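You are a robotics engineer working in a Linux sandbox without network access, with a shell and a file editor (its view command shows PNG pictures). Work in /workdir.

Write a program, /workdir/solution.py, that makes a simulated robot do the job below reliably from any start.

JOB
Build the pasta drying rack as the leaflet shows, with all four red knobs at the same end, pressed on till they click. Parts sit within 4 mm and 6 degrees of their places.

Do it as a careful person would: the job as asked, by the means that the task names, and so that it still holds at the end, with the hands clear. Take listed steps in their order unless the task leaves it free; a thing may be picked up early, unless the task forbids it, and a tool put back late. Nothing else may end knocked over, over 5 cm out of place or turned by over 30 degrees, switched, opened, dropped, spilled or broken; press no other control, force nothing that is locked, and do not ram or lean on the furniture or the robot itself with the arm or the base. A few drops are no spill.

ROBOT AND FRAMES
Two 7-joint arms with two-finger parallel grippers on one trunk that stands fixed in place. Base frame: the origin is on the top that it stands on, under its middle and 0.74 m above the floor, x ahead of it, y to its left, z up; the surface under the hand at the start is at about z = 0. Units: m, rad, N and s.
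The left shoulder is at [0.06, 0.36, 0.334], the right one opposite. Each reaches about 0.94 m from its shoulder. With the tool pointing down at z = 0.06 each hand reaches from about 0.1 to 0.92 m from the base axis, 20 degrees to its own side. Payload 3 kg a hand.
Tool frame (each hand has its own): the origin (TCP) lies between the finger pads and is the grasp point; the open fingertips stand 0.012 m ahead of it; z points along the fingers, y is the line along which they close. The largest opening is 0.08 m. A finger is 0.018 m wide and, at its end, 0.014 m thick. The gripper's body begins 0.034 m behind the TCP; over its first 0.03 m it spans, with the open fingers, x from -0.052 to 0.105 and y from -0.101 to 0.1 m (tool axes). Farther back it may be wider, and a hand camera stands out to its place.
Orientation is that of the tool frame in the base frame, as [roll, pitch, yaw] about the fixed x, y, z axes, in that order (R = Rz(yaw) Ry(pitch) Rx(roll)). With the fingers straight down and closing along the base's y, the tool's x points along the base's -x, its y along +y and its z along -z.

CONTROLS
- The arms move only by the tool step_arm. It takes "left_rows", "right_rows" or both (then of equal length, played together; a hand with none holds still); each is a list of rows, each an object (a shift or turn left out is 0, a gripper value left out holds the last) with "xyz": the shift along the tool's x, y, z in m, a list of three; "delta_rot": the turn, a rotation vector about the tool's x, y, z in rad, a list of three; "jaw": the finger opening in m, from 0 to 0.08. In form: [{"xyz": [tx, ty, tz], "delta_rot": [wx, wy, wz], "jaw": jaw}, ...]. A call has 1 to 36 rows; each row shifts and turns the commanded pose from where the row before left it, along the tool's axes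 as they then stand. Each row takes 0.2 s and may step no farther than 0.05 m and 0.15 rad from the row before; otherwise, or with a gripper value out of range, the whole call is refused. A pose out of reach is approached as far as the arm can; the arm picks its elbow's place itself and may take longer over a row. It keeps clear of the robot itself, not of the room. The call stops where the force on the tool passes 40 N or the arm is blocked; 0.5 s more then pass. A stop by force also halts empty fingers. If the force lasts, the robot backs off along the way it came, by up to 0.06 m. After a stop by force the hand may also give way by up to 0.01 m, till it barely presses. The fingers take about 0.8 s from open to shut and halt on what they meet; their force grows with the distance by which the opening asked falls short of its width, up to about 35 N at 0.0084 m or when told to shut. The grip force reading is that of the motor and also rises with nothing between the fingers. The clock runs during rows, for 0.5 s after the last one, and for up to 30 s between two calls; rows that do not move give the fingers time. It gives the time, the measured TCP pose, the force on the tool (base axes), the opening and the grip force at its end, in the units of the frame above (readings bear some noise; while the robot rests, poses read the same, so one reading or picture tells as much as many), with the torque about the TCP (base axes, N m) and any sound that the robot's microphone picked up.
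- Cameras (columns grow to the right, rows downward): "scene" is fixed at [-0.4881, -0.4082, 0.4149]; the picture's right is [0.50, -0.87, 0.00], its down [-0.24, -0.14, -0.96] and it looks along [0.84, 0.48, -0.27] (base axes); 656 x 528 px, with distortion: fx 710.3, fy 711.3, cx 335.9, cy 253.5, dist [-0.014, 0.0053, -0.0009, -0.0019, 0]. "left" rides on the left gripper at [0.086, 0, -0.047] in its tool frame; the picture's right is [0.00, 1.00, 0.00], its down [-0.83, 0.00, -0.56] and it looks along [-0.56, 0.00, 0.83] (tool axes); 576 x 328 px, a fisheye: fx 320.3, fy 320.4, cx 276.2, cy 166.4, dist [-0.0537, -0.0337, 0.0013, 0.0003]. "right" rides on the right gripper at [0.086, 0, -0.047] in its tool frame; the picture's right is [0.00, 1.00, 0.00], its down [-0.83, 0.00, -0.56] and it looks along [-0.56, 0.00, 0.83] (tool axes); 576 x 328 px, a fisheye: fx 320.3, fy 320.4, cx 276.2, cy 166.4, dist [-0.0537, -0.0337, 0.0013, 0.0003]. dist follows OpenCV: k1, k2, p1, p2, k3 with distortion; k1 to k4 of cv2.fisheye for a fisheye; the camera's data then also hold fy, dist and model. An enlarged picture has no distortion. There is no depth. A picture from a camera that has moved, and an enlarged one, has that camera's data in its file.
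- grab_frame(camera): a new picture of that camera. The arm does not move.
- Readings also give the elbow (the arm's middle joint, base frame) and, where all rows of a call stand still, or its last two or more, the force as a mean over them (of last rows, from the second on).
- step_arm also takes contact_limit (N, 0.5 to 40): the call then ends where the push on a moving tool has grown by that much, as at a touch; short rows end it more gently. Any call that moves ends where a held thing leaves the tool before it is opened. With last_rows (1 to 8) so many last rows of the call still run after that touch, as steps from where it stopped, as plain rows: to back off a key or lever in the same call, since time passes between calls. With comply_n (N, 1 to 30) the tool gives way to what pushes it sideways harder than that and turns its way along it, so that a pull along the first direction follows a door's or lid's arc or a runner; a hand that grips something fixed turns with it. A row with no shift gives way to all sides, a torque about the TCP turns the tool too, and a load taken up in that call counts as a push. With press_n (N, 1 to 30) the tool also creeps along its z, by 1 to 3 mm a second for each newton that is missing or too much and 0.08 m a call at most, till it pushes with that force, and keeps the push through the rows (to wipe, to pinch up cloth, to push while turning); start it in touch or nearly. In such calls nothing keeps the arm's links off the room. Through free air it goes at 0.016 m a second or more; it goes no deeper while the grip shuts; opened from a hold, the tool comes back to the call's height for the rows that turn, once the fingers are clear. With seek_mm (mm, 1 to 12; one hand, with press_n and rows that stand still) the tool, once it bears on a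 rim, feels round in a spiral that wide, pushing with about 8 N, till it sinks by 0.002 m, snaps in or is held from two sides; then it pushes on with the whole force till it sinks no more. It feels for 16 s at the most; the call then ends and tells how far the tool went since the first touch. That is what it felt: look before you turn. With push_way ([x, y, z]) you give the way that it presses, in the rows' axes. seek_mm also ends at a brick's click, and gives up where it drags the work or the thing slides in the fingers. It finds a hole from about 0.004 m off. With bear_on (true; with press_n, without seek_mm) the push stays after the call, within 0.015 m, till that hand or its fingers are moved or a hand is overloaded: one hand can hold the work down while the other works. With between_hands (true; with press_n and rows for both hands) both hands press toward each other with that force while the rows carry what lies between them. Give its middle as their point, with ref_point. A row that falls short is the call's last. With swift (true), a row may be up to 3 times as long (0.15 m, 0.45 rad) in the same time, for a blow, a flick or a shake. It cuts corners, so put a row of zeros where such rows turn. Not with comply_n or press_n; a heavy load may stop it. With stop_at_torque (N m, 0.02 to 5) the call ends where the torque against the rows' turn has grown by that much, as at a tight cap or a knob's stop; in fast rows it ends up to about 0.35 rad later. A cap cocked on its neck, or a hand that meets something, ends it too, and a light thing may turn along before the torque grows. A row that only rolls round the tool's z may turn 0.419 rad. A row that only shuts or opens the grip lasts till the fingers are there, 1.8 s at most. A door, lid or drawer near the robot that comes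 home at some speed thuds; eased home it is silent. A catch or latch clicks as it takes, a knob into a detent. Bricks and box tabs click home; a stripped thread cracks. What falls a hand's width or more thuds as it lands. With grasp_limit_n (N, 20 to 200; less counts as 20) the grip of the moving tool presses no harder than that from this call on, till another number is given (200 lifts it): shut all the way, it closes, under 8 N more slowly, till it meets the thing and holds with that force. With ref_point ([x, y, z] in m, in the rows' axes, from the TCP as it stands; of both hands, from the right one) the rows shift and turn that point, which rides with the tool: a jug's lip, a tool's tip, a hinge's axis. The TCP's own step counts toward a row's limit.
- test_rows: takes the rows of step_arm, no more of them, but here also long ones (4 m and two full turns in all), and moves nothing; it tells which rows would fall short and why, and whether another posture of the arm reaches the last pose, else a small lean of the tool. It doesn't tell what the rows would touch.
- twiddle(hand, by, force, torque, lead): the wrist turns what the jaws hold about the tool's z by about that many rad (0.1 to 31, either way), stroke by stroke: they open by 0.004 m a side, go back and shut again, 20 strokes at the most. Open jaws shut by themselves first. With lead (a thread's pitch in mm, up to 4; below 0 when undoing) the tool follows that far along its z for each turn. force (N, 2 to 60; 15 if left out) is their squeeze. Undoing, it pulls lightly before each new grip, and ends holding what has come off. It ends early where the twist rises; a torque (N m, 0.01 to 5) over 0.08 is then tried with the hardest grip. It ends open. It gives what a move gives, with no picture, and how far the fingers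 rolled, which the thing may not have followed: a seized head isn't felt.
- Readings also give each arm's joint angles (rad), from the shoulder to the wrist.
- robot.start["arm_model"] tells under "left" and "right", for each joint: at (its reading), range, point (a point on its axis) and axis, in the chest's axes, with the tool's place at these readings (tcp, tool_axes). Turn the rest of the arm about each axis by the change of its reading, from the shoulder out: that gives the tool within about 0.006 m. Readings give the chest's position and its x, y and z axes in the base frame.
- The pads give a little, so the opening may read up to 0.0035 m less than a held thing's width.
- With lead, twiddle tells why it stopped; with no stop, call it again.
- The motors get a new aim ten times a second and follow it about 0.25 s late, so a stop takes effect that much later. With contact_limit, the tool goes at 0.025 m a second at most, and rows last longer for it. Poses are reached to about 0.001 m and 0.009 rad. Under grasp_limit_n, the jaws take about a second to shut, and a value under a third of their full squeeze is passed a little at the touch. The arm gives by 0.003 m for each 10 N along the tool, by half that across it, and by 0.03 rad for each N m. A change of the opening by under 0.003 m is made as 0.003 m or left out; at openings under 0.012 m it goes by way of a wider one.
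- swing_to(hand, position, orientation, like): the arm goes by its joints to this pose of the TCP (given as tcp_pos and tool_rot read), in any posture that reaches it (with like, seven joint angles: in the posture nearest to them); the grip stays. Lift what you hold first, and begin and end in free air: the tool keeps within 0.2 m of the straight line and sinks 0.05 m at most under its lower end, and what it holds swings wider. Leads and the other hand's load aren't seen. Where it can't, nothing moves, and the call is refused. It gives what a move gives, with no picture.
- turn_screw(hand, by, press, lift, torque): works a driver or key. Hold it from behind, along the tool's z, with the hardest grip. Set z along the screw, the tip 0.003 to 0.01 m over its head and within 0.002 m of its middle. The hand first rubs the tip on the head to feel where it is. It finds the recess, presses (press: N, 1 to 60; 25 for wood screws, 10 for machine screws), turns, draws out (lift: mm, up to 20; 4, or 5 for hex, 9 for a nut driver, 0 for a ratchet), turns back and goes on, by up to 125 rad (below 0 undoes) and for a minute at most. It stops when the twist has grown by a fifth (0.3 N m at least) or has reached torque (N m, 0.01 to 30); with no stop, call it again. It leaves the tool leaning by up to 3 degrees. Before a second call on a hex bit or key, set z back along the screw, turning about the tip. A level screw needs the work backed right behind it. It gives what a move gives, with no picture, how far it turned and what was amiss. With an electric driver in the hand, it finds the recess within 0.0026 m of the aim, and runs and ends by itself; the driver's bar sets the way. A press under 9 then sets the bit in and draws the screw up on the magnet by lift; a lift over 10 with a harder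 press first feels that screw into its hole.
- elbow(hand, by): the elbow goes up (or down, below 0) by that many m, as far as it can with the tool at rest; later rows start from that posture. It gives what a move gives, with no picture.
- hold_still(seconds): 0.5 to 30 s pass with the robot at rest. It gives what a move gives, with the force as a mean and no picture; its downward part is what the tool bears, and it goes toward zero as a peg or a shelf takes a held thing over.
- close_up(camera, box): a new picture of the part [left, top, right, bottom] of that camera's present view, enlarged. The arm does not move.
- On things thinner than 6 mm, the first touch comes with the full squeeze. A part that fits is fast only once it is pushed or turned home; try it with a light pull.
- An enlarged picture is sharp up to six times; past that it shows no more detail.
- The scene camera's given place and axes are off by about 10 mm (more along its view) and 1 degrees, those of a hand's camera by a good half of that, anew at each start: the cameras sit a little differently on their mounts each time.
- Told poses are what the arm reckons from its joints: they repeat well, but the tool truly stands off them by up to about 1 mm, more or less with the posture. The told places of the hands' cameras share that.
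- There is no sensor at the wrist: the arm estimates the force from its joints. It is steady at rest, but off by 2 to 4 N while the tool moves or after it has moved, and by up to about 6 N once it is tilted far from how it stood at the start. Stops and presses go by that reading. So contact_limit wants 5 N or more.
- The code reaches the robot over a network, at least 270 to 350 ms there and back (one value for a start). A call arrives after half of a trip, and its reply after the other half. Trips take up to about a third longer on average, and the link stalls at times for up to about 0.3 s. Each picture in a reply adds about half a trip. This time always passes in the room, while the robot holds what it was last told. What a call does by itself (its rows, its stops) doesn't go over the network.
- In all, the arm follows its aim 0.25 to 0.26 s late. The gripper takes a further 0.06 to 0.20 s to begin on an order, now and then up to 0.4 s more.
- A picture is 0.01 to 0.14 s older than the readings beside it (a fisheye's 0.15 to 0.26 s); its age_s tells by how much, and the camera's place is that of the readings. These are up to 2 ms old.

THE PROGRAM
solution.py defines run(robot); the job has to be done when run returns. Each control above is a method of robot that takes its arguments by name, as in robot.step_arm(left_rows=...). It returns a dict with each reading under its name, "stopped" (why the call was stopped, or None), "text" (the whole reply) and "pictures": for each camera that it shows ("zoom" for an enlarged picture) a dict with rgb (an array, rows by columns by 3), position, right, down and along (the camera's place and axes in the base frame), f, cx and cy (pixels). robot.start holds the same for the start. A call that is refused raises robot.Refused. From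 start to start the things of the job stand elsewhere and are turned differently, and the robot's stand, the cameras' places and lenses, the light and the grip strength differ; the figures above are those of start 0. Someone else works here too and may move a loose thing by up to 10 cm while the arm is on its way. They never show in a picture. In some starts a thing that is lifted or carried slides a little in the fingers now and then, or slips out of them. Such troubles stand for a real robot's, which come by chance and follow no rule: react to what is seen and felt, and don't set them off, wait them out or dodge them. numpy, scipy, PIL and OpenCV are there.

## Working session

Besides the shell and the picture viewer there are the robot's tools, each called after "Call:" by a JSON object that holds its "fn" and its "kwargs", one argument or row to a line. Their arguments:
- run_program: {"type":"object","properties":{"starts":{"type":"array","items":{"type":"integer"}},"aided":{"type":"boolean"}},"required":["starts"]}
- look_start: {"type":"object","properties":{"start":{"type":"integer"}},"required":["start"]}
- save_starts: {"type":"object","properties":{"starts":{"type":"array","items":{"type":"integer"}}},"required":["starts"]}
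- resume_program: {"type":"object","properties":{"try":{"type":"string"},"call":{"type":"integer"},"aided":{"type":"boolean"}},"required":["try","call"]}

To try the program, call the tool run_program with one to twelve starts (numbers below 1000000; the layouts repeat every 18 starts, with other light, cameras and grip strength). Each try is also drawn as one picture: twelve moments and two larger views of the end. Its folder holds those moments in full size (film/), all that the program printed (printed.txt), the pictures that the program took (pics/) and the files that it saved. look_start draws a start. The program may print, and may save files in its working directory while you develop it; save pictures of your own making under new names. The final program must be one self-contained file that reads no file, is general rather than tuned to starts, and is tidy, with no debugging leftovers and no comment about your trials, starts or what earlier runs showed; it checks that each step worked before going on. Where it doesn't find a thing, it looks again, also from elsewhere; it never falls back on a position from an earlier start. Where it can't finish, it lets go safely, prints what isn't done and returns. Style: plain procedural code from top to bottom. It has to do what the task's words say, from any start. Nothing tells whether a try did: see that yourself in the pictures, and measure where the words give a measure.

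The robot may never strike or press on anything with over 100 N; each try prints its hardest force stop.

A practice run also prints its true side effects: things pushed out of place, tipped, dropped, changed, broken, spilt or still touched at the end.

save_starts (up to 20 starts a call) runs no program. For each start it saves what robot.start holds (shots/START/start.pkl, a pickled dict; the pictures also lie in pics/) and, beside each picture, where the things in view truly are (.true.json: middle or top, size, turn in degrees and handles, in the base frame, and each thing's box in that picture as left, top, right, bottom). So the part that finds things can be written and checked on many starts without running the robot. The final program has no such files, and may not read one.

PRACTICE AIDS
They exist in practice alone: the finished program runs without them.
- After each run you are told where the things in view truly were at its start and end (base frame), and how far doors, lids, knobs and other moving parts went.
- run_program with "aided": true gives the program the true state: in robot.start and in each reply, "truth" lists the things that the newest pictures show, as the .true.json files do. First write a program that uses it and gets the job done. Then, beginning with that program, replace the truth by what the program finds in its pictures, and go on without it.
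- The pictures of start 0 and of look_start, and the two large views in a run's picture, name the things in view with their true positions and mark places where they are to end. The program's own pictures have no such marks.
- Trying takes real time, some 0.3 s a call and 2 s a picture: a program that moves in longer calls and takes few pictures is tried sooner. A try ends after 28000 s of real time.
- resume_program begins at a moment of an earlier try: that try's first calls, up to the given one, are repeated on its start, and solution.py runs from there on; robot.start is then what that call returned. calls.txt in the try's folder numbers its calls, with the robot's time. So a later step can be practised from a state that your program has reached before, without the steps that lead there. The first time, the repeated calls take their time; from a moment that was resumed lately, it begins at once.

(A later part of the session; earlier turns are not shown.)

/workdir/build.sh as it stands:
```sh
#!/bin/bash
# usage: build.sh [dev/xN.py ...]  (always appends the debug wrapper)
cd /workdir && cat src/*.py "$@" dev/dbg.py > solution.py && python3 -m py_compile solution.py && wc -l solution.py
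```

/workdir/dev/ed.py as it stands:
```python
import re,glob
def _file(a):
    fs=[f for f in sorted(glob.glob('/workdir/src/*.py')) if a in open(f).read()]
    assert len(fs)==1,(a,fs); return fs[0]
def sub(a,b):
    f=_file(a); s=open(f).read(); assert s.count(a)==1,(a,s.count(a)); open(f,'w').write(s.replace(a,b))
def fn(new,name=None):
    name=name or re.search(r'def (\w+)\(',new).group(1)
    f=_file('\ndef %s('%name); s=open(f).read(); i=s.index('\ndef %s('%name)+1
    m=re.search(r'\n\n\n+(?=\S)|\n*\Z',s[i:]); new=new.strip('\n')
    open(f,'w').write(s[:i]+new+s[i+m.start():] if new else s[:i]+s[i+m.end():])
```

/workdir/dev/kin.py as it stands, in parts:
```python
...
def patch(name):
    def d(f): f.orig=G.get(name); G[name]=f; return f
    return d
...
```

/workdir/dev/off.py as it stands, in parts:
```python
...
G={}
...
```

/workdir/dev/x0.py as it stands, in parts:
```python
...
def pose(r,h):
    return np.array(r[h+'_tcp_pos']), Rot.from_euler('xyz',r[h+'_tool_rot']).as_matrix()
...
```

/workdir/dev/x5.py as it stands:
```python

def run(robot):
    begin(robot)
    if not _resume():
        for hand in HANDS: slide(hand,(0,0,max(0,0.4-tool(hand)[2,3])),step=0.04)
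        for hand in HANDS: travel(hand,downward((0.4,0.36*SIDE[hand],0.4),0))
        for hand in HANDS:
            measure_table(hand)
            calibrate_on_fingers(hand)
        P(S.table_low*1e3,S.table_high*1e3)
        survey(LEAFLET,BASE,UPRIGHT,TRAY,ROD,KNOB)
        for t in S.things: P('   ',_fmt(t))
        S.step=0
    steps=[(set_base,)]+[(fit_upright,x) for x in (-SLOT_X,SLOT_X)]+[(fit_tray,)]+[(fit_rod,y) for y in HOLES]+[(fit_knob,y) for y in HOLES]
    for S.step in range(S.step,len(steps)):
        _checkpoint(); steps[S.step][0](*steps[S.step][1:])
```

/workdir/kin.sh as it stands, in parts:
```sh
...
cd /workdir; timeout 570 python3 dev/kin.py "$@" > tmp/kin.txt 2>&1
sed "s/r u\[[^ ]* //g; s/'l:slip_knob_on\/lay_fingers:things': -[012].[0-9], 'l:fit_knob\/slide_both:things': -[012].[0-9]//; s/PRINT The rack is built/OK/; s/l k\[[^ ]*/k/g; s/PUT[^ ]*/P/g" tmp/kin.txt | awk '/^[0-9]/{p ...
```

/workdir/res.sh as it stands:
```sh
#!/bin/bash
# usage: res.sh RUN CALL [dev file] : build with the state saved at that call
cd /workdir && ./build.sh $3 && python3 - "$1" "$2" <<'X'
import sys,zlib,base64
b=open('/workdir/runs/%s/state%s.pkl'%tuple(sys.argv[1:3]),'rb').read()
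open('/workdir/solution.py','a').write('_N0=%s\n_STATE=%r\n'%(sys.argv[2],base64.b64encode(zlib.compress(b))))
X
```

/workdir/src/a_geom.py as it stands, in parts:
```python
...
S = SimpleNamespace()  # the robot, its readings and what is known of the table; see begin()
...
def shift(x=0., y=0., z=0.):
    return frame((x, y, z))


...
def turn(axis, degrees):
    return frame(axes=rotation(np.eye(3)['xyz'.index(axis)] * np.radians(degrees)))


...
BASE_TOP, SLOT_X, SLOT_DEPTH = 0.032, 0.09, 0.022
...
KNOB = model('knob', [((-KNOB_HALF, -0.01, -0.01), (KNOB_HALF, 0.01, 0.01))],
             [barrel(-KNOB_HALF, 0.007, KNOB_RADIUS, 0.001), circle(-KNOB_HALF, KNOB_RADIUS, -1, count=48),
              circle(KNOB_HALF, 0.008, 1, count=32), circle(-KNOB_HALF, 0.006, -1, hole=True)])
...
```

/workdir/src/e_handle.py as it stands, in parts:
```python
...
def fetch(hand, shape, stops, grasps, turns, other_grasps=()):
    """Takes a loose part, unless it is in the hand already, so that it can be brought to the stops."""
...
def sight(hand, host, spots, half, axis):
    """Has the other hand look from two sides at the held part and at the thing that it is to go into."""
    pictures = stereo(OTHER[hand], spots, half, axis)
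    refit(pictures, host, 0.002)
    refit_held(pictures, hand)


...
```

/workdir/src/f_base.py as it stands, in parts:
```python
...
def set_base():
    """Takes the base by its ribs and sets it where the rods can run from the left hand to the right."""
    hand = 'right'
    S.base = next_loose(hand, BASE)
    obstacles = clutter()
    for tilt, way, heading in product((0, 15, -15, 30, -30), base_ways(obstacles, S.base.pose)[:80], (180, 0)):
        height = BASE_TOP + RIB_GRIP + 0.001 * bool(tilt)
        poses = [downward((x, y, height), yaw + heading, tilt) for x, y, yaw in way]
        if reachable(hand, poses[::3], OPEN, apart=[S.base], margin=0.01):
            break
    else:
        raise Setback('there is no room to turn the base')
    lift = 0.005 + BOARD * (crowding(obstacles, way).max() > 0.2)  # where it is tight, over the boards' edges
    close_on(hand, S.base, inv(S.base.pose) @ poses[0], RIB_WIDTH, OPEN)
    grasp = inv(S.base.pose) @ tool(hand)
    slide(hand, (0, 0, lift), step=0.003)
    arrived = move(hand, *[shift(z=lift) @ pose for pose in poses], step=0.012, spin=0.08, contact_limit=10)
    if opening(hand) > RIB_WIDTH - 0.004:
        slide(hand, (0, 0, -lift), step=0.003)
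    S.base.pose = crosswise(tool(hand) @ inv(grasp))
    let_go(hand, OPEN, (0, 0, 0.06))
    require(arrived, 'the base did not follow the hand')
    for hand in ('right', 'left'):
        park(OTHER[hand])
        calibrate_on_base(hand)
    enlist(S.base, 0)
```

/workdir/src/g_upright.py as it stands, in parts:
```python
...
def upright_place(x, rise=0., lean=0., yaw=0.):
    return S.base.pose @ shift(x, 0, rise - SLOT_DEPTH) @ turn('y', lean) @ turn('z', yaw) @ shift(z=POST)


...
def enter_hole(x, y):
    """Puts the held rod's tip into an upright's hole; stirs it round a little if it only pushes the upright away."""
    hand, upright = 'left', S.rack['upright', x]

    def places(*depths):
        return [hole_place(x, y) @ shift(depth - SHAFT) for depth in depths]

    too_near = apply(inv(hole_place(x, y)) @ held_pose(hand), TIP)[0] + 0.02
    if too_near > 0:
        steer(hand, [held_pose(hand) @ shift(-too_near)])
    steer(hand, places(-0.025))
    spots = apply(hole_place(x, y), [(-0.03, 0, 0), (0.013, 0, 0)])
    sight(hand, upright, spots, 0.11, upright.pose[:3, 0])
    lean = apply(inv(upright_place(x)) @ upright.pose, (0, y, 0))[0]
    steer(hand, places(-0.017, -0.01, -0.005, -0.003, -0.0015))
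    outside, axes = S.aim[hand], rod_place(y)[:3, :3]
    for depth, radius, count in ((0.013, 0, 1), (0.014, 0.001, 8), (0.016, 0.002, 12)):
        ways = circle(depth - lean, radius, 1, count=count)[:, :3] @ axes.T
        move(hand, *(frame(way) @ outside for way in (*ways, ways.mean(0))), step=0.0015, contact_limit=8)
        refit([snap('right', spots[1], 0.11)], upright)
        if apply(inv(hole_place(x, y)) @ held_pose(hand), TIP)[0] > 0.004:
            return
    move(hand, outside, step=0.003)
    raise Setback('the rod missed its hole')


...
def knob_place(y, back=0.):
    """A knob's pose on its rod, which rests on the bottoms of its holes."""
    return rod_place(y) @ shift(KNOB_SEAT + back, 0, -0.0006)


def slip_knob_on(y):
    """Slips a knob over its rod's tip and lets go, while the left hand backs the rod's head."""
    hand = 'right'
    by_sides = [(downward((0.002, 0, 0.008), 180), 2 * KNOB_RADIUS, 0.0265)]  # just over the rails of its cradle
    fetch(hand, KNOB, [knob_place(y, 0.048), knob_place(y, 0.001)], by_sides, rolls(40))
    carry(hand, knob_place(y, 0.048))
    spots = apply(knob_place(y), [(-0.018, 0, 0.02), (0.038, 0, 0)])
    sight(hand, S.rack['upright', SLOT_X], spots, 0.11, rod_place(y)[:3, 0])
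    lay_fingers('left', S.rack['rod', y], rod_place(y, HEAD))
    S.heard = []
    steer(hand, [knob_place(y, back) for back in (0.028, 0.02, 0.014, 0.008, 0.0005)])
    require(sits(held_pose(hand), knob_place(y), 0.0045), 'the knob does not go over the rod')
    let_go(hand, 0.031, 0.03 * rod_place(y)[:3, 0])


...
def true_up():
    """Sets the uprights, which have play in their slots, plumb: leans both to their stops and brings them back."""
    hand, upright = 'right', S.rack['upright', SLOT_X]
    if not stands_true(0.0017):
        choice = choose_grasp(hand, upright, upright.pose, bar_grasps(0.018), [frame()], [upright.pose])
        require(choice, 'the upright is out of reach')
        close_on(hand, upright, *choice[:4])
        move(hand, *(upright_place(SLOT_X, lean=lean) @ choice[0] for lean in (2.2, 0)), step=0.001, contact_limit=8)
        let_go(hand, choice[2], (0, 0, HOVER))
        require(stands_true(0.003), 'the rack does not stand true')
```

```bash
cd /workdir && python3 - <<'X'
import sys; sys.path.insert(0,'dev')
from ed import *
sub("""    fetch(hand, KNOB, [knob_place(y, 0.048)""","""    upright.pose = upright_place(SLOT_X)  # if it leans outward, the knob will push it back to there
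    fetch(hand, KNOB, [knob_place(y, 0.048)""")
sub("""    hand = 'right'
    by_sides =""","""    hand, upright = 'right', S.rack['upright', SLOT_X]
    by_sides =""")
sub("sight(hand, S.rack['upright', SLOT_X], spots,","sight(hand, upright, spots,")
X
ls runs/036_start134 | head -20; ./res.sh 036_start134 497
```

```text
calls.txt
film
film.png
log.pkl
pics
printed.txt
solution.py
state277.pkl
state359.pkl
state497.pkl
trace.txt
1798 solution.py
```

Call:
{"fn": "resume_program", "kwargs": {
  "try": "036_start134",
  "call": 497,
  "aided": true
}}

```text
start 134: the program ran to its end; ended at 1534 s after 222 calls; force stops 0; side effects: none; picture: runs/037_start134/film.png
truly, at the start (base frame, m): pasta rack base middle [0.291, 0.128, 0.019], turned 93.0 degrees; flour tray middle [0.43, -0.101, 0.018], turned -125.0 degrees; rack upright middle [0.328, -0.21, 0.094], turned -90.0 degrees; rack upright middle [0.328, -0.275, 0.094], turned -90.0 degrees; drying rod middle [0.24, 0.502, 0.027], turned 175.0 degrees; drying rod middle [0.29, 0.497, 0.027], turned 175.0 degrees; drying rod middle [0.341, 0.492, 0.027], turned 175.0 degrees; drying rod middle [0.39, 0.488, 0.027], turned -5.0 degrees; rod knob middle [0.243, -0.065, 0.021], turned 0.0 degrees; rod knob middle [0.243, -0.125, 0.021], turned 0.0 degrees; rod knob middle [0.303, -0.065, 0.021], turned 0.0 degrees; rod knob middle [0.303, -0.125, 0.021], turned 0.0 degrees; pasta rack leaflet middle [0.581, 0.361, 0.133], turned -82.0 degrees; rod board middle [0.315, 0.495, 0.014], turned -95.0 degrees; upright board middle [0.328, -0.165, 0.015], turned -90.0 degrees
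truly, at the end (base frame, m): pasta rack base middle [0.373, 0.132, 0.019], turned 88.0 degrees; flour tray middle [0.373, 0.133, 0.04], turned -92.0 degrees; rack upright middle [0.376, 0.222, 0.094], turned 88.0 degrees; rack upright middle [0.37, 0.042, 0.094], turned 89.0 degrees; drying rod middle [0.439, 0.131, 0.159], turned 178.0 degrees; drying rod middle [0.395, 0.133, 0.159], turned 178.0 degrees; drying rod middle [0.351, 0.134, 0.159], turned 178.0 degrees; drying rod middle [0.306, 0.136, 0.159], turned 178.0 degrees; rod knob middle [0.348, 0.025, 0.159], turned -2.0 degrees; rod knob middle [0.435, 0.022, 0.159], turned -2.0 degrees; rod knob middle [0.303, 0.027, 0.159], turned -2.0 degrees; rod knob middle [0.391, 0.024, 0.159], turned -2.0 degrees; gingham napkin middle [0.326, -0.468, 0.021], its own corners [[0.291, -0.417, 0.0], [0.237, -0.488, 0.0], [0.437, -0.566, 0.0], [0.397, -0.399, 0.0]], 32% lying open; pasta rack leaflet middle [0.581, 0.361, 0.133], turned -82.0 degrees; rod board middle [0.317, 0.494, 0.014], turned -95.0 degrees
The rack is built.
```

```bash
cd /workdir && ls dev/kinx.py 2>/dev/null; cat > dev/kinx.py <<'X'
if os.environ.get('SEED'):
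    @patch('inspect')
    def _ins():
        rng=np.random.default_rng([int(os.environ['SEED']),S.robot.n])
        if ('tray',0) in S.rack and sys._getframe(1).f_code.co_name in ('fit_rod','fit_knob') and getattr(S,'seen',0)!=len(S.rack):
            S.seen=len(S.rack)
            if len(S.rack)==4: G['move_rack'](S.base.pose@shift(*rng.uniform(-.008,.008,2))@turn('z',rng.uniform(-2.5,2.5)))
            k=.3 if len(S.rack)>8 else 1
            S.rack['upright',-SLOT_X].pose=upright_place(-SLOT_X,0,k*rng.choice([0,0,2.2,2.2,3.3,-2.2]))
            S.rack['upright',SLOT_X].pose=upright_place(SLOT_X,0,k*rng.choice([0,0,2.2]))
        return _ins.orig()
    @patch('stands_true')
    def _(w): return w>.002
X
cat > tmp/sens.sh <<'X'
cd /workdir; for s in 1 2; do SEED=$s python3 dev/kin.py > tmp/sens$s.txt 2>&1; done
X
./build.sh; (nohup bash tmp/sens.sh >/dev/null 2>&1 &)
```

```text
dev/kinx.py
1798 solution.py
```

Call:
{"fn": "run_program", "kwargs": {
  "starts": [143,146,148,149,150,151,152,153,154,155,156,157],
  "aided": true
}}

```text
start 143: the program ran to its end; ended at 1906 s after 824 calls; force stops 0; side effects: none; picture: runs/038_start143/film.png
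truly, at the start (base frame, m): pasta rack base middle [0.215, 0.112, 0.019], turned 164.0 degrees; flour tray middle [0.411, -0.115, 0.018], turned -107.0 degrees; rack upright middle [0.302, -0.258, 0.094], turned -94.0 degrees; drying rod middle [0.221, 0.39, 0.027], turned -179.0 degrees; drying rod middle [0.272, 0.391, 0.027], turned -179.0 degrees; drying rod middle [0.322, 0.392, 0.027], turned -179.0 degrees; drying rod middle [0.372, 0.393, 0.027], turned 1.0 degrees; rod knob middle [0.226, -0.108, 0.021], turned -4.0 degrees; rod knob middle [0.222, -0.168, 0.021], turned -4.0 degrees; rod knob middle [0.286, -0.112, 0.021], turned -4.0 degrees; rod knob middle [0.282, -0.171, 0.021], turned -4.0 degrees; pasta rack leaflet middle [0.544, 0.343, 0.133], turned -95.0 degrees; rod board middle [0.297, 0.391, 0.014], turned -89.0 degrees
truly, at the end (base frame, m): pasta rack base middle [0.349, 0.098, 0.019], turned 90.0 degrees; flour tray middle [0.348, 0.098, 0.04], turned -90.0 degrees; rack upright middle [0.348, 0.188, 0.094], turned -90.0 degrees; rack upright middle [0.349, 0.008, 0.094], turned -89.0 degrees; drying rod middle [0.415, 0.1, 0.159], turned 180.0 degrees; drying rod middle [0.371, 0.1, 0.159], turned 180.0 degrees; drying rod middle [0.326, 0.1, 0.159], turned -180.0 degrees; drying rod middle [0.282, 0.099, 0.159], turned -180.0 degrees; rod knob middle [0.327, -0.009, 0.159], turned 0.0 degrees; rod knob middle [0.414, -0.01, 0.159], turned 0.0 degrees; rod knob middle [0.282, -0.011, 0.159], turned 0.0 degrees; rod knob middle [0.371, -0.009, 0.159], turned 0.0 degrees; pasta rack leaflet middle [0.544, 0.343, 0.133], turned -95.0 degrees; gingham napkin middle [0.326, -0.518, 0.021], its own corners [[0.291, -0.467, 0.0],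 [0.237, -0.538, 0.0], [0.436, -0.616, 0.0], [0.397, -0.449, 0.0]], 32% lying open; rod board middle [0.297, 0.391, 0.014], turned -89.0 degrees
Setback: the fingers met something beside the knob.
The rack is built.

start 146: the program ran to its end; ended at 1902 s after 847 calls; force stops 0; side effects: none; picture: runs/038_start146/film.png
truly, at the start (base frame, m): pasta rack base middle [0.237, -0.005, 0.019], turned 51.0 degrees; flour tray middle [0.393, -0.261, 0.018], turned -95.0 degrees; rack upright middle [0.315, -0.362, 0.094], turned -95.0 degrees; rack upright middle [0.31, -0.427, 0.094], turned -95.0 degrees; drying rod middle [0.242, 0.364, 0.027], turned 168.0 degrees; drying rod middle [0.291, 0.354, 0.027], turned 168.0 degrees; drying rod middle [0.34, 0.343, 0.027], turned 168.0 degrees; drying rod middle [0.389, 0.332, 0.027], turned -12.0 degrees; rod knob middle [0.242, -0.211, 0.021], turned -5.0 degrees; rod knob middle [0.237, -0.271, 0.021], turned -5.0 degrees; rod knob middle [0.301, -0.216, 0.021], turned -5.0 degrees; rod knob middle [0.297, -0.276, 0.021], turned -5.0 degrees; pasta rack leaflet middle [0.582, 0.263, 0.133], turned -88.0 degrees; upright board middle [0.318, -0.318, 0.015], turned -95.0 degrees; gingham napkin middle [0.326, -0.618, 0.021], its own corners [[0.291, -0.567, 0.0], [0.237, -0.638, 0.0], [0.436, -0.716, 0.0], [0.397, -0.549, 0.0]], 32% lying open
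truly, at the end (base frame, m): pasta rack base middle [0.37, 0.036, 0.019], turned 90.0 degrees; flour tray middle [0.37, 0.037, 0.04], turned -90.0 degrees; rack upright middle [0.37, -0.054, 0.094], turned -90.0 degrees; rack upright middle [0.37, 0.126, 0.094], turned -90.0 degrees; drying rod middle [0.436, 0.036, 0.159], turned -180.0 degrees; drying rod middle [0.392, 0.037, 0.159], turned -180.0 degrees; drying rod middle [0.348, 0.037, 0.159], turned 180.0 degrees; drying rod middle [0.305, 0.037, 0.159], turned -180.0 degrees; rod knob middle [0.393, -0.072, 0.159], turned 0.0 degrees; rod knob middle [0.437, -0.073, 0.159], turned -180.0 degrees; rod knob middle [0.305, -0.072, 0.159], turned 0.0 degrees; rod knob middle [0.348, -0.072, 0.159], turned 0.0 degrees; gingham napkin middle [0.326, -0.618, 0.021], its own corners [[0.291, -0.567, 0.0], [0.237, -0.638, 0.0], [0.436, -0.716, 0.0], [0.397, -0.549, 0.0]], 32% lying open; rod board middle [0.315, 0.348, 0.014], turned -102.0 degrees; upright board middle [0.32, -0.318, 0.015], turned -95.0 degrees; pasta rack leaflet middle [0.582, 0.263, 0.133], turned -88.0 degrees
Setback: the fingers met something beside the rod.
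The rack is built.

start 148: the program ran to its end; ended at 1867 s after 747 calls; force stops 0; side effects: none; picture: runs/038_start148/film.png
truly, at the start (base frame, m): pasta rack base middle [0.256, 0.102, 0.019], turned 174.0 degrees; flour tray middle [0.424, -0.093, 0.018], turned -141.0 degrees; rack upright middle [0.342, -0.242, 0.094], turned -86.0 degrees; rack upright middle [0.347, -0.307, 0.094], turned -86.0 degrees; drying rod middle [0.229, 0.418, 0.027], turned -179.0 degrees; drying rod middle [0.28, 0.419, 0.027], turned -179.0 degrees; drying rod middle [0.33, 0.42, 0.027], turned -179.0 degrees; drying rod middle [0.38, 0.422, 0.027], turned 1.0 degrees; rod knob middle [0.246, -0.104, 0.021], turned 4.0 degrees; rod knob middle [0.251, -0.164, 0.021], turned 4.0 degrees; rod knob middle [0.306, -0.099, 0.021], turned 4.0 degrees; rod knob middle [0.311, -0.159, 0.021], turned 4.0 degrees; pasta rack leaflet middle [0.543, 0.317, 0.133], turned -90.0 degrees; upright board middle [0.339, -0.197, 0.015], turned -86.0 degrees; rod board middle [0.305, 0.42, 0.014], turned -89.0 degrees
truly, at the end (base frame, m): pasta rack base middle [0.355, 0.075, 0.019], turned 96.0 degrees; flour tray middle [0.356, 0.062, 0.04], turned 95.0 degrees; rack upright middle [0.346, 0.164, 0.094], turned 96.0 degrees; rack upright middle [0.364, -0.014, 0.094], turned 96.0 degrees; drying rod middle [0.377, 0.078, 0.159], turned -174.0 degrees; drying rod middle [0.333, 0.075, 0.159], turned -175.0 degrees; drying rod middle [0.289, 0.069, 0.159], turned -174.0 degrees; drying rod middle [0.34, 0.235, 0.007], turned -109.0 degrees; rod knob middle [0.246, -0.104, 0.021], turned 4.0 degrees; rod knob middle [0.251, -0.164, 0.021], turned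 4.0 degrees; rod knob middle [0.306, -0.1, 0.021], turned 4.0 degrees; rod knob middle [0.311, -0.16, 0.021], turned 4.0 degrees; gingham napkin middle [0.326, -0.518, 0.021], its own corners [[0.291, -0.467, 0.0], [0.237, -0.538, 0.0], [0.436, -0.616, 0.0], [0.397, -0.449, 0.0]], 32% lying open; pasta rack leaflet middle [0.543, 0.317, 0.133], turned -90.0 degrees; rod board middle [0.304, 0.42, 0.014], turned -89.0 degrees
Setback: the rod has come out of the upright.
Setback: the rod lies where it cannot be taken.
Setback: the rod lies where it cannot be taken.
Setback: the rod lies where it cannot be taken.
Setback: the rod lies where it cannot be taken.
Setback: the rod lies where it cannot be taken.
Setback: the rod lies where it cannot be taken.
Setback: the rod lies where it cannot be taken.
Setback: the rod lies where it cannot be taken.
Setback: the rod lies where it cannot be taken.
Giving up, as 9 tries have failed. Not done: rod 4, knob 1, knob 2, knob 3, knob 4, truing up.

start 149: the program ran to its end; ended at 1943 s after 859 calls; force stops 0; side effects: none; picture: runs/038_start149/film.png
truly, at the start (base frame, m): pasta rack base middle [0.337, 0.195, 0.019], turned -99.0 degrees; flour tray middle [0.442, -0.021, 0.018], turned -126.0 degrees; rack upright middle [0.328, -0.16, 0.094], turned -90.0 degrees; rack upright middle [0.328, -0.225, 0.094], turned -90.0 degrees; drying rod middle [0.245, 0.563, 0.027], turned 174.0 degrees; drying rod middle [0.295, 0.557, 0.027], turned 174.0 degrees; drying rod middle [0.346, 0.552, 0.027], turned 174.0 degrees; drying rod middle [0.395, 0.547, 0.027], turned -6.0 degrees; rod knob middle [0.243, -0.015, 0.021], turned 0.0 degrees; rod knob middle [0.243, -0.075, 0.021], turned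 0.0 degrees; rod knob middle [0.303, -0.015, 0.021], turned 0.0 degrees; rod knob middle [0.303, -0.075, 0.021], turned 0.0 degrees; pasta rack leaflet middle [0.596, 0.498, 0.133], turned -85.0 degrees; upright board middle [0.328, -0.115, 0.015], turned -90.0 degrees; rod board middle [0.32, 0.555, 0.014], turned -96.0 degrees
truly, at the end (base frame, m): pasta rack base middle [0.37, 0.196, 0.019], turned -90.0 degrees; flour tray middle [0.37, 0.196, 0.04], turned -90.0 degrees; rack upright middle [0.37, 0.286, 0.094], turned 90.0 degrees; rack upright middle [0.37, 0.106, 0.094], turned 90.0 degrees; drying rod middle [0.436, 0.197, 0.159], turned 180.0 degrees; drying rod middle [0.392, 0.198, 0.159], turned 180.0 degrees; drying rod middle [0.347, 0.198, 0.159], turned 180.0 degrees; drying rod middle [0.304, 0.197, 0.159], turned -180.0 degrees; rod knob middle [0.347, 0.089, 0.159], turned 0.0 degrees; rod knob middle [0.435, 0.088, 0.159], turned 0.0 degrees; rod knob middle [0.304, 0.088, 0.159], turned 0.0 degrees; rod knob middle [0.391, 0.089, 0.159], turned 0.0 degrees; gingham napkin middle [0.326, -0.418, 0.021], its own corners [[0.291, -0.367, 0.0], [0.237, -0.438, 0.0], [0.437, -0.516, 0.0], [0.397, -0.349, 0.0]], 32% lying open; pasta rack leaflet middle [0.596, 0.498, 0.133], turned -85.0 degrees; rod board middle [0.32, 0.555, 0.014], turned -96.0 degrees
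Setback: the upright slipped out of the fingers.
Setback: the rod slipped out of the fingers.
Setback: the knob does not go over the rod.
Setback: the rack does not stand true.
The rack is built.

start 150: the program ran to its end; ended at 1545 s after 713 calls; force stops 0; side effects: none; picture: runs/038_start150/film.png
truly, at the start (base frame, m): pasta rack base middle [0.243, 0.104, 0.019], turned 42.0 degrees; flour tray middle [0.418, -0.16, 0.018], turned -132.0 degrees; rack upright middle [0.354, -0.252, 0.094], turned -78.0 degrees; rack upright middle [0.367, -0.316, 0.094], turned -78.0 degrees; drying rod middle [0.227, 0.412, 0.027], turned -168.0 degrees; drying rod middle [0.276, 0.423, 0.027], turned -168.0 degrees; drying rod middle [0.326, 0.433, 0.027], turned -168.0 degrees; drying rod middle [0.374, 0.444, 0.027], turned 12.0 degrees; rod knob middle [0.241, -0.127, 0.021], turned 12.0 degrees; rod knob middle [0.253, -0.186, 0.021], turned 12.0 degrees; rod knob middle [0.3, -0.115, 0.021], turned 12.0 degrees; rod knob middle [0.312, -0.174, 0.021], turned 12.0 degrees; pasta rack leaflet middle [0.579, 0.34, 0.133], turned -86.0 degrees; upright board middle [0.345, -0.208, 0.015], turned -78.0 degrees; rod board middle [0.301, 0.428, 0.014], turned -78.0 degrees
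truly, at the end (base frame, m): pasta rack base middle [0.37, 0.112, 0.019], turned 90.0 degrees; flour tray middle [0.369, 0.113, 0.04], turned -91.0 degrees; rack upright middle [0.37, 0.202, 0.094], turned 90.0 degrees; rack upright middle [0.369, 0.022, 0.094], turned 90.0 degrees; drying rod middle [0.435, 0.114, 0.159], turned 180.0 degrees; drying rod middle [0.392, 0.114, 0.159], turned 180.0 degrees; drying rod middle [0.348, 0.114, 0.159], turned 180.0 degrees; drying rod middle [0.304, 0.114, 0.159], turned 180.0 degrees; rod knob middle [0.391, 0.005, 0.159], turned 0.0 degrees; rod knob middle [0.435, 0.005, 0.159], turned 0.0 degrees; rod knob middle [0.304, 0.005, 0.159], turned 0.0 degrees; rod knob middle [0.347, 0.005, 0.159], turned 0.0 degrees; gingham napkin middle [0.326, -0.518, 0.021], its own corners [[0.291, -0.467, 0.0], [0.237, -0.538, 0.0], [0.437, -0.616, 0.0], [0.397, -0.449, 0.0]], 32% lying open; pasta rack leaflet middle [0.579, 0.34, 0.133], turned -86.0 degrees; rod board middle [0.3, 0.428, 0.014], turned -78.0 degrees
The rack is built.

start 151: the program ran to its end; ended at 1485 s after 672 calls; force stops 0; side effects: none; picture: runs/038_start151/film.png
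truly, at the start (base frame, m): pasta rack base middle [0.258, 0.034, 0.019], turned 0.0 degrees; flour tray middle [0.434, -0.143, 0.018], turned 45.0 degrees; rack upright middle [0.321, -0.25, 0.094], turned -93.0 degrees; rack upright middle [0.318, -0.315, 0.094], turned -93.0 degrees; drying rod middle [0.242, 0.335, 0.027], turned -178.0 degrees; drying rod middle [0.292, 0.337, 0.027], turned -178.0 degrees; drying rod middle [0.343, 0.339, 0.027], turned -178.0 degrees; drying rod middle [0.392, 0.34, 0.027], turned 2.0 degrees; rod knob middle [0.243, -0.101, 0.021], turned -3.0 degrees; rod knob middle [0.24, -0.16, 0.021], turned -3.0 degrees; rod knob middle [0.303, -0.104, 0.021], turned -3.0 degrees; rod knob middle [0.3, -0.163, 0.021], turned -3.0 degrees; pasta rack leaflet middle [0.567, 0.323, 0.133], turned -84.0 degrees; rod board middle [0.317, 0.338, 0.014], turned -88.0 degrees
truly, at the end (base frame, m): pasta rack base middle [0.388, 0.07, 0.019], turned -90.0 degrees; flour tray middle [0.387, 0.07, 0.04], turned 90.0 degrees; rack upright middle [0.388, 0.16, 0.094], turned -90.0 degrees; rack upright middle [0.388, -0.02, 0.094], turned -90.0 degrees; drying rod middle [0.454, 0.072, 0.159], turned 180.0 degrees; drying rod middle [0.41, 0.071, 0.159], turned -180.0 degrees; drying rod middle [0.366, 0.072, 0.159], turned -180.0 degrees; drying rod middle [0.322, 0.071, 0.159], turned -180.0 degrees; rod knob middle [0.366, -0.037, 0.159], turned 0.0 degrees; rod knob middle [0.454, -0.037, 0.159], turned 0.0 degrees; rod knob middle [0.322, -0.038, 0.159], turned 0.0 degrees; rod knob middle [0.411, -0.038, 0.159], turned 0.0 degrees; gingham napkin middle [0.326, -0.518, 0.021], its own corners [[0.291, -0.467, 0.0], [0.237, -0.538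, 0.0], [0.437, -0.616, 0.0], [0.397, -0.449, 0.0]], 32% lying open; pasta rack leaflet middle [0.567, 0.323, 0.133], turned -84.0 degrees; rod board middle [0.318, 0.338, 0.014], turned -88.0 degrees
The rack is built.

start 152: the program ran to its end; ended at 1449 s after 679 calls; force stops 0; side effects: none; picture: runs/038_start152/film.png
truly, at the start (base frame, m): pasta rack base middle [0.291, 0.128, 0.019], turned 93.0 degrees; flour tray middle [0.43, -0.101, 0.018], turned -125.0 degrees; rack upright middle [0.328, -0.21, 0.094], turned -90.0 degrees; rack upright middle [0.328, -0.275, 0.094], turned -90.0 degrees; drying rod middle [0.24, 0.502, 0.027], turned 175.0 degrees; drying rod middle [0.29, 0.497, 0.027], turned 175.0 degrees; drying rod middle [0.341, 0.492, 0.027], turned 175.0 degrees; drying rod middle [0.39, 0.488, 0.027], turned -5.0 degrees; rod knob middle [0.243, -0.065, 0.021], turned 0.0 degrees; rod knob middle [0.243, -0.125, 0.021], turned 0.0 degrees; rod knob middle [0.303, -0.065, 0.021], turned 0.0 degrees; rod knob middle [0.303, -0.125, 0.021], turned 0.0 degrees; pasta rack leaflet middle [0.581, 0.361, 0.133], turned -82.0 degrees; upright board middle [0.328, -0.165, 0.015], turned -90.0 degrees; rod board middle [0.315, 0.495, 0.014], turned -95.0 degrees
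truly, at the end (base frame, m): pasta rack base middle [0.37, 0.134, 0.019], turned 90.0 degrees; flour tray middle [0.37, 0.134, 0.04], turned -90.0 degrees; rack upright middle [0.37, 0.224, 0.094], turned 90.0 degrees; rack upright middle [0.37, 0.044, 0.094], turned 90.0 degrees; drying rod middle [0.436, 0.135, 0.159], turned -180.0 degrees; drying rod middle [0.392, 0.136, 0.159], turned -180.0 degrees; drying rod middle [0.348, 0.136, 0.159], turned -180.0 degrees; drying rod middle [0.303, 0.135, 0.159], turned -180.0 degrees; rod knob middle [0.348, 0.027, 0.159], turned 0.0 degrees; rod knob middle [0.436, 0.026, 0.159], turned 0.0 degrees; rod knob middle [0.304, 0.026, 0.159], turned 0.0 degrees; rod knob middle [0.393, 0.026, 0.159], turned 0.0 degrees; gingham napkin middle [0.326, -0.468, 0.021], its own corners [[0.291, -0.417, 0.0], [0.237, -0.488, 0.0], [0.437, -0.566, 0.0], [0.397, -0.399, 0.0]], 32% lying open; pasta rack leaflet middle [0.581, 0.361, 0.133], turned -82.0 degrees; rod board middle [0.316, 0.494, 0.014], turned -95.0 degrees
The rack is built.

start 153: the program ran to its end; ended at 1384 s after 638 calls; force stops 0; side effects: none; picture: runs/038_start153/film.png
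truly, at the start (base frame, m): pasta rack base middle [0.191, 0.157, 0.019], turned -166.0 degrees; flour tray middle [0.404, -0.114, 0.018], turned 83.0 degrees; rack upright middle [0.332, -0.206, 0.094], turned -107.0 degrees; rack upright middle [0.314, -0.268, 0.094], turned -107.0 degrees; drying rod middle [0.251, 0.443, 0.027], turned 170.0 degrees; drying rod middle [0.301, 0.435, 0.027], turned 170.0 degrees; drying rod middle [0.351, 0.426, 0.027], turned 170.0 degrees; drying rod middle [0.4, 0.418, 0.027], turned -10.0 degrees; rod knob middle [0.292, -0.043, 0.021], turned -17.0 degrees; rod knob middle [0.275, -0.1, 0.021], turned -17.0 degrees; rod knob middle [0.35, -0.06, 0.021], turned -17.0 degrees; rod knob middle [0.333, -0.117, 0.021], turned -17.0 degrees; pasta rack leaflet middle [0.574, 0.363, 0.133], turned -91.0 degrees; rod board middle [0.325, 0.43, 0.014], turned -100.0 degrees; upright board middle [0.345, -0.163, 0.015], turned -107.0 degrees
truly, at the end (base frame, m): pasta rack base middle [0.369, 0.139, 0.019], turned -90.0 degrees; flour tray middle [0.368, 0.138, 0.04], turned 90.0 degrees; rack upright middle [0.37, 0.229, 0.094], turned -90.0 degrees; rack upright middle [0.368, 0.049, 0.094], turned -90.0 degrees; drying rod middle [0.435, 0.14, 0.159], turned 179.0 degrees; drying rod middle [0.391, 0.14, 0.159], turned 179.0 degrees; drying rod middle [0.347, 0.142, 0.159], turned 179.0 degrees; drying rod middle [0.302, 0.141, 0.159], turned 179.0 degrees; rod knob middle [0.345, 0.033, 0.159], turned -1.0 degrees; rod knob middle [0.434, 0.031, 0.159], turned -1.0 degrees; rod knob middle [0.301, 0.032, 0.159], turned 0.0 degrees; rod knob middle [0.39, 0.031, 0.159], turned -1.0 degrees; gingham napkin middle [0.326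, -0.468, 0.021], its own corners [[0.291, -0.417, 0.0], [0.237, -0.488, 0.0], [0.437, -0.566, 0.0], [0.397, -0.399, 0.0]], 32% lying open; pasta rack leaflet middle [0.574, 0.363, 0.133], turned -91.0 degrees; rod board middle [0.325, 0.43, 0.014], turned -100.0 degrees
The rack is built.

start 154: the program ran to its end; ended at 1833 s after 831 calls; force stops 0; side effects: none; picture: runs/038_start154/film.png
truly, at the start (base frame, m): pasta rack base middle [0.136, 0.159, 0.019], turned 180.0 degrees; flour tray middle [0.354, -0.048, 0.018], turned -121.0 degrees; rack upright middle [0.271, -0.214, 0.094], turned -89.0 degrees; rack upright middle [0.272, -0.279, 0.094], turned -89.0 degrees; drying rod middle [0.194, 0.472, 0.027], turned -175.0 degrees; drying rod middle [0.244, 0.477, 0.027], turned -175.0 degrees; drying rod middle [0.295, 0.481, 0.027], turned -175.0 degrees; drying rod middle [0.344, 0.485, 0.027], turned 5.0 degrees; rod knob middle [0.183, -0.071, 0.021], turned 1.0 degrees; rod knob middle [0.184, -0.131, 0.021], turned 1.0 degrees; rod knob middle [0.243, -0.07, 0.021], turned 1.0 degrees; rod knob middle [0.244, -0.13, 0.021], turned 1.0 degrees; pasta rack leaflet middle [0.553, 0.433, 0.133], turned -90.0 degrees; rod board middle [0.269, 0.479, 0.014], turned -85.0 degrees
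truly, at the end (base frame, m): pasta rack base middle [0.361, 0.175, 0.019], turned -90.0 degrees; flour tray middle [0.361, 0.175, 0.04], turned -90.0 degrees; rack upright middle [0.362, 0.265, 0.094], turned 90.0 degrees; rack upright middle [0.361, 0.085, 0.094], turned 90.0 degrees; drying rod middle [0.427, 0.177, 0.159], turned 180.0 degrees; drying rod middle [0.383, 0.176, 0.159], turned 180.0 degrees; drying rod middle [0.339, 0.176, 0.159], turned -180.0 degrees; drying rod middle [0.295, 0.176, 0.159], turned 180.0 degrees; rod knob middle [0.34, 0.067, 0.159], turned 0.0 degrees; rod knob middle [0.427, 0.068, 0.159], turned 0.0 degrees; rod knob middle [0.295, 0.066, 0.159], turned 0.0 degrees; rod knob middle [0.383, 0.067, 0.159], turned 0.0 degrees; pasta rack leaflet middle [0.553, 0.433, 0.133], turned -90.0 degrees; gingham napkin middle [0.276, -0.468, 0.021], its own corners [[0.241, -0.417, 0.0], [0.187, -0.488, 0.0], [0.387, -0.566, 0.0], [0.347, -0.399, 0.0]], 32% lying open; rod board middle [0.268, 0.479, 0.014], turned -85.0 degrees
Setback: the fingers met something beside the rod.
Setback: the knob has been moved.
The rack is built.

start 155: the program ran to its end; ended at 1429 s after 682 calls; force stops 0; side effects: none; picture: runs/038_start155/film.png
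truly, at the start (base frame, m): pasta rack base middle [0.317, 0.15, 0.019], turned -97.0 degrees; flour tray middle [0.429, -0.099, 0.018], turned -33.0 degrees; rack upright middle [0.318, -0.198, 0.094], turned -89.0 degrees; rack upright middle [0.319, -0.263, 0.094], turned -89.0 degrees; drying rod middle [0.253, 0.446, 0.027], turned -165.0 degrees; drying rod middle [0.302, 0.459, 0.027], turned -165.0 degrees; drying rod middle [0.351, 0.473, 0.027], turned -165.0 degrees; drying rod middle [0.398, 0.486, 0.027], turned 15.0 degrees; rod knob middle [0.231, -0.055, 0.021], turned 1.0 degrees; rod knob middle [0.232, -0.114, 0.021], turned 1.0 degrees; rod knob middle [0.291, -0.054, 0.021], turned 1.0 degrees; rod knob middle [0.292, -0.114, 0.021], turned 1.0 degrees; pasta rack leaflet middle [0.609, 0.427, 0.133], turned -91.0 degrees; rod board middle [0.326, 0.466, 0.014], turned -75.0 degrees; upright board middle [0.317, -0.153, 0.015], turned -89.0 degrees
truly, at the end (base frame, m): pasta rack base middle [0.37, 0.145, 0.019], turned -90.0 degrees; flour tray middle [0.37, 0.143, 0.04], turned -90.0 degrees; rack upright middle [0.37, 0.235, 0.094], turned 90.0 degrees; rack upright middle [0.37, 0.055, 0.094], turned 90.0 degrees; drying rod middle [0.435, 0.147, 0.159], turned 180.0 degrees; drying rod middle [0.392, 0.147, 0.159], turned 180.0 degrees; drying rod middle [0.348, 0.147, 0.159], turned 180.0 degrees; drying rod middle [0.303, 0.147, 0.159], turned 180.0 degrees; rod knob middle [0.347, 0.038, 0.159], turned 0.0 degrees; rod knob middle [0.435, 0.038, 0.159], turned 0.0 degrees; rod knob middle [0.303, 0.038, 0.159], turned 0.0 degrees; rod knob middle [0.392, 0.038, 0.159], turned 0.0 degrees; gingham napkin middle [0.326, -0.468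, 0.021], its own corners [[0.291, -0.417, 0.0], [0.237, -0.488, 0.0], [0.437, -0.566, 0.0], [0.397, -0.399, 0.0]], 32% lying open; pasta rack leaflet middle [0.609, 0.427, 0.133], turned -91.0 degrees; rod board middle [0.326, 0.466, 0.014], turned -75.0 degrees
The rack is built.

start 156: the program ran to its end; ended at 1846 s after 799 calls; force stops 0; side effects: none; picture: runs/038_start156/film.png
truly, at the start (base frame, m): pasta rack base middle [0.246, 0.094, 0.019], turned -175.0 degrees; flour tray middle [0.432, -0.103, 0.018], turned -49.0 degrees; rack upright middle [0.329, -0.258, 0.094], turned -86.0 degrees; rack upright middle [0.334, -0.323, 0.094], turned -86.0 degrees; drying rod middle [0.258, 0.348, 0.027], turned -171.0 degrees; drying rod middle [0.308, 0.355, 0.027], turned -171.0 degrees; drying rod middle [0.358, 0.363, 0.027], turned -171.0 degrees; drying rod middle [0.407, 0.371, 0.027], turned 9.0 degrees; rod knob middle [0.233, -0.12, 0.021], turned 4.0 degrees; rod knob middle [0.238, -0.18, 0.021], turned 4.0 degrees; rod knob middle [0.293, -0.115, 0.021], turned 4.0 degrees; rod knob middle [0.297, -0.175, 0.021], turned 4.0 degrees; pasta rack leaflet middle [0.607, 0.304, 0.133], turned -88.0 degrees; upright board middle [0.325, -0.213, 0.015], turned -86.0 degrees; rod board middle [0.332, 0.359, 0.014], turned -81.0 degrees
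truly, at the end (base frame, m): pasta rack base middle [0.411, 0.096, 0.019], turned -80.0 degrees; flour tray middle [0.412, 0.096, 0.04], turned 99.0 degrees; rack upright middle [0.396, 0.185, 0.094], turned 100.0 degrees; rack upright middle [0.427, 0.008, 0.094], turned 100.0 degrees; drying rod middle [0.476, 0.108, 0.159], turned -170.0 degrees; drying rod middle [0.433, 0.101, 0.159], turned -170.0 degrees; drying rod middle [0.39, 0.093, 0.159], turned -170.0 degrees; drying rod middle [0.347, 0.086, 0.159], turned -170.0 degrees; rod knob middle [0.452, -0.007, 0.159], turned 10.0 degrees; rod knob middle [0.495, 0.001, 0.159], turned 10.0 degrees; rod knob middle [0.366, -0.022, 0.159], turned 10.0 degrees; rod knob middle [0.409, -0.014, 0.159], turned 10.0 degrees; gingham napkin middle [0.326, -0.518, 0.021], its own corners [[0.291, -0.467, 0.0], [0.237, -0.538, 0.0], [0.437, -0.616, 0.0], [0.397, -0.449, 0.0]], 32% lying open; rod board middle [0.332, 0.359, 0.014], turned -81.0 degrees; pasta rack leaflet middle [0.607, 0.304, 0.133], turned -88.0 degrees
Setback: the base is not where it was put.
Setback: the knob does not go over the rod.
The rack is built.

start 157: the program ran to its end; ended at 1889 s after 827 calls; force stops 0; side effects: none; picture: runs/038_start157/film.png
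truly, at the start (base frame, m): pasta rack base middle [0.241, -0.017, 0.019], turned 144.0 degrees; flour tray middle [0.408, -0.242, 0.018], turned -24.0 degrees; rack upright middle [0.33, -0.349, 0.094], turned -85.0 degrees; rack upright middle [0.335, -0.414, 0.094], turned -85.0 degrees; drying rod middle [0.253, 0.299, 0.027], turned 178.0 degrees; drying rod middle [0.304, 0.297, 0.027], turned 178.0 degrees; drying rod middle [0.354, 0.295, 0.027], turned 178.0 degrees; drying rod middle [0.404, 0.293, 0.027], turned -2.0 degrees; rod knob middle [0.233, -0.212, 0.021], turned 5.0 degrees; rod knob middle [0.238, -0.272, 0.021], turned 5.0 degrees; rod knob middle [0.292, -0.207, 0.021], turned 5.0 degrees; rod knob middle [0.298, -0.266, 0.021], turned 5.0 degrees; pasta rack leaflet middle [0.574, 0.194, 0.133], turned -89.0 degrees; upright board middle [0.326, -0.304, 0.015], turned -85.0 degrees; gingham napkin middle [0.326, -0.618, 0.021], its own corners [[0.291, -0.567, 0.0], [0.237, -0.638, 0.0], [0.437, -0.716, 0.0], [0.397, -0.549, 0.0]], 32% lying open
truly, at the end (base frame, m): pasta rack base middle [0.371, 0.0, 0.019], turned 90.0 degrees; flour tray middle [0.371, 0.001, 0.04], turned -90.0 degrees; rack upright middle [0.37, -0.089, 0.094], turned 90.0 degrees; rack upright middle [0.37, 0.09, 0.094], turned 90.0 degrees; drying rod middle [0.436, 0.002, 0.159], turned 180.0 degrees; drying rod middle [0.393, 0.001, 0.159], turned 180.0 degrees; drying rod middle [0.348, 0.001, 0.159], turned 180.0 degrees; drying rod middle [0.304, 0.002, 0.159], turned 180.0 degrees; rod knob middle [0.392, -0.108, 0.159], turned 0.0 degrees; rod knob middle [0.436, -0.107, 0.159], turned 180.0 degrees; rod knob middle [0.304, -0.107, 0.159], turned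 0.0 degrees; rod knob middle [0.348, -0.108, 0.159], turned 180.0 degrees; gingham napkin middle [0.326, -0.618, 0.021], its own corners [[0.291, -0.567, 0.0], [0.237, -0.638, 0.0], [0.437, -0.716, 0.0], [0.397, -0.549, 0.0]], 32% lying open; upright board middle [0.327, -0.304, 0.015], turned -85.0 degrees; rod board middle [0.329, 0.296, 0.014], turned -92.0 degrees; pasta rack leaflet middle [0.574, 0.194, 0.133], turned -89.0 degrees
Setback: the knob slipped out of the fingers.
The rack is built.
```

```bash
cd /workdir; for s in 1 2; do sed 's/{.*}//; s/[lr] [utrk]\[[^ ]* //g; s/PUT[^ ]* //g; s/K //g; s/PRINT The rack is built/OK/; s/PRINT Setback://g' tmp/sens$s.txt | awk '/^[0-9]/{printf "\n%s",$0;next}{printf "%s",$0}' | cut -c1-260; done; ./t 038_start148 'fit_rod .0.066' 32 220
```

```text
0: 658s 519 calls base [354. 123. -91.]    OK.
1: 490s 514 calls base [374. 152. -92.]    OK.
2: 779s 556 calls base [374.  37. -92.]    OK.
3: 678s 588 calls base [374.  42. -92.]    OK.
4: 245s 492 calls base [344. 112. -89.]    OK.
5: 272s 511 calls base [376. 205. -92.]    OK.
6: 254s 504 calls base [366. 107. -90.]    OK.
7: 222s 495 calls base [376.  75. -92.]    OK.
8: 266s 499 calls base [369. 130. -89.]    OK.
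9: 222s 481 calls base [369. 130. -89.]    OK.
10: 363s 530 calls base [364. 177. -92.]    OK.
11: 287s 505 calls base [369. 145. -89.]    OK.
12: 311s 537 calls base [396.  95. -87.]    OK.
13: 361s 579 calls base [374.   2. -92.]    OK.
14: 218s 478 calls base [369. 130. -84.]    OK.
15: 270s 543 calls base [374.  62. -92.]    OK.
16: 212s 527 calls base [368.   7. -91.]    OK.
17: 128s 533 calls base [344. 107. -89.]    OK.

0: 153s 520 calls base [342. 127. -92.]       SHORT left 3.5    SHORT left 3.5    SHORT left 2.9    SHORT left 2.3 OK.
1: 139s 514 calls base [363. 147. -92.]    OK.
2: 129s 559 calls base [363.  32. -92.]    OK.
3: 146s 588 calls base [363.  37. -92.]    OK.
4: 97s 491 calls base [355. 113. -92.]    OK.
5: 97s 500 calls base [377. 204. -89.]    OK.
6: 92s 506 calls base [364. 107. -92.]    OK.
7: 80s 496 calls base [377.  74. -89.]    OK.
== 038_start148
#418 978.5s > fit_rod [0.066]
 inspect 102 b[354.5,75.2,31.9]0.73 u[-86.3,0.0]0.74 u[89.8,-0.2]0.75 r[-99.0,-66.4]0.82 r[-99.5,-21.3]0.83 r[-95.6,21.5]0.89
#425 993.1s > lay_fingers [left,
#429 1006.5s > lay_fingers [left,
#433 1013.2s > lay_fingers [left,
 best rod [103,104] T[250.3,265.6,9.8][0.0,1.2,-19.1] d [-4.6 -0.3 -14.8 0.1 21.5 0.1] q 0.76
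 locate rod [103,104] T[250.0,265.7,10.1][0.0,1.5,-19.1] d [-0.3 0.1 0.3 0. 4.1 0. ] q 0.78
#444 1040.8s PRINT Setback: the rod lies where it cannot be taken. ['fit_rod','thread_rod','fetch','rehandle']
#446 1046.6s > find_rack []
 inspect 108 b[354.4,74.8,32.0]0.80 u[-87.3,0.3]0.82 u[89.5,0.1]0.76 r[-97.2,-66.4]0.89 r[-98.8,-21.4]0.83 r[-96.4,21.7]0.87
#457 1081.2s > fit_rod [0.066]
 inspect 110 b[354.6,74.7,32.0]0.78 u[-87.3,0.2]0.83 u[89.4,0.1]0.77 r[-97.2,-66.3]0.90 r[-98.8,-21.4]0.85 r[-96.5,21.8]0.82
#463 1099.5s > lay_fingers [left,
#467 1111.7s > lay_fingers [left,
#471 1118.2s > lay_fingers [left,
 best rod [111,112] T[250.0,265.7,9.4][0.0,1.2,-19.1] d [-4.9 0.1 -15.1 0. 20.1 0.1] q 0.85
 locate rod [111,112] T[249.9,265.8,9.6][0.0,1.3,-19.0] d [-0.2 0. 0.2 0. 1.9 0.1] q 0.87
#481 1143.4s PRINT Setback: the rod lies where it cannot be taken. ['fit_rod','thread_rod','fetch','rehandle']
#483 1149.1s > find_rack []
 inspect 116 b[354.5,74.8,31.8]0.85 u[-90.2,0.0]0.74 u[88.2,-0.4]0.74 r[-99.9,-66.5]0.91 r[-100.7,-21.6]0.86 r[-99.1,21.7]0.87
#494 1183.4s > fit_rod [0.066]
 inspect 118 b[354.7,74.9,31.5]0.80 u[-90.1,0.0]0.73 u[88.5,-0.3]0.76 r[-99.8,-66.6]0.94 r[-100.6,-21.8]0.86 r[-99.1,21.5]0.89
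#500 1201.3s > lay_fingers [left,
#504 1213.6s > lay_fingers [left,
#508 1220.3s > lay_fingers [left,
 best rod [119,120] T[250.4,265.7,9.8][0.0,1.2,-19.1] d [-4.8 0.2 -14.6 0. 21.5 0.5] q 0.81
 locate rod [119,120] T[250.2,265.8,10.1][0.0,1.4,-19.1] d [-0.2 0. 0.3 0. 3. 0.1] q 0.81
#519 1246.5s PRINT Setback: the rod lies where it cannot be taken. ['fit_rod','thread_rod','fetch','rehandle']
#521 1252.4s > find_rack []
 inspect 124 b[354.7,74.9,31.4]0.76 u[-90.2,-0.1]0.75 u[88.4,-0.3]0.84 r[-99.6,-66.7]0.94 r[-100.6,-21.8]0.86 r[-99.1,21.4]0.85
#532 1286.5s > fit_rod [0.066]
```

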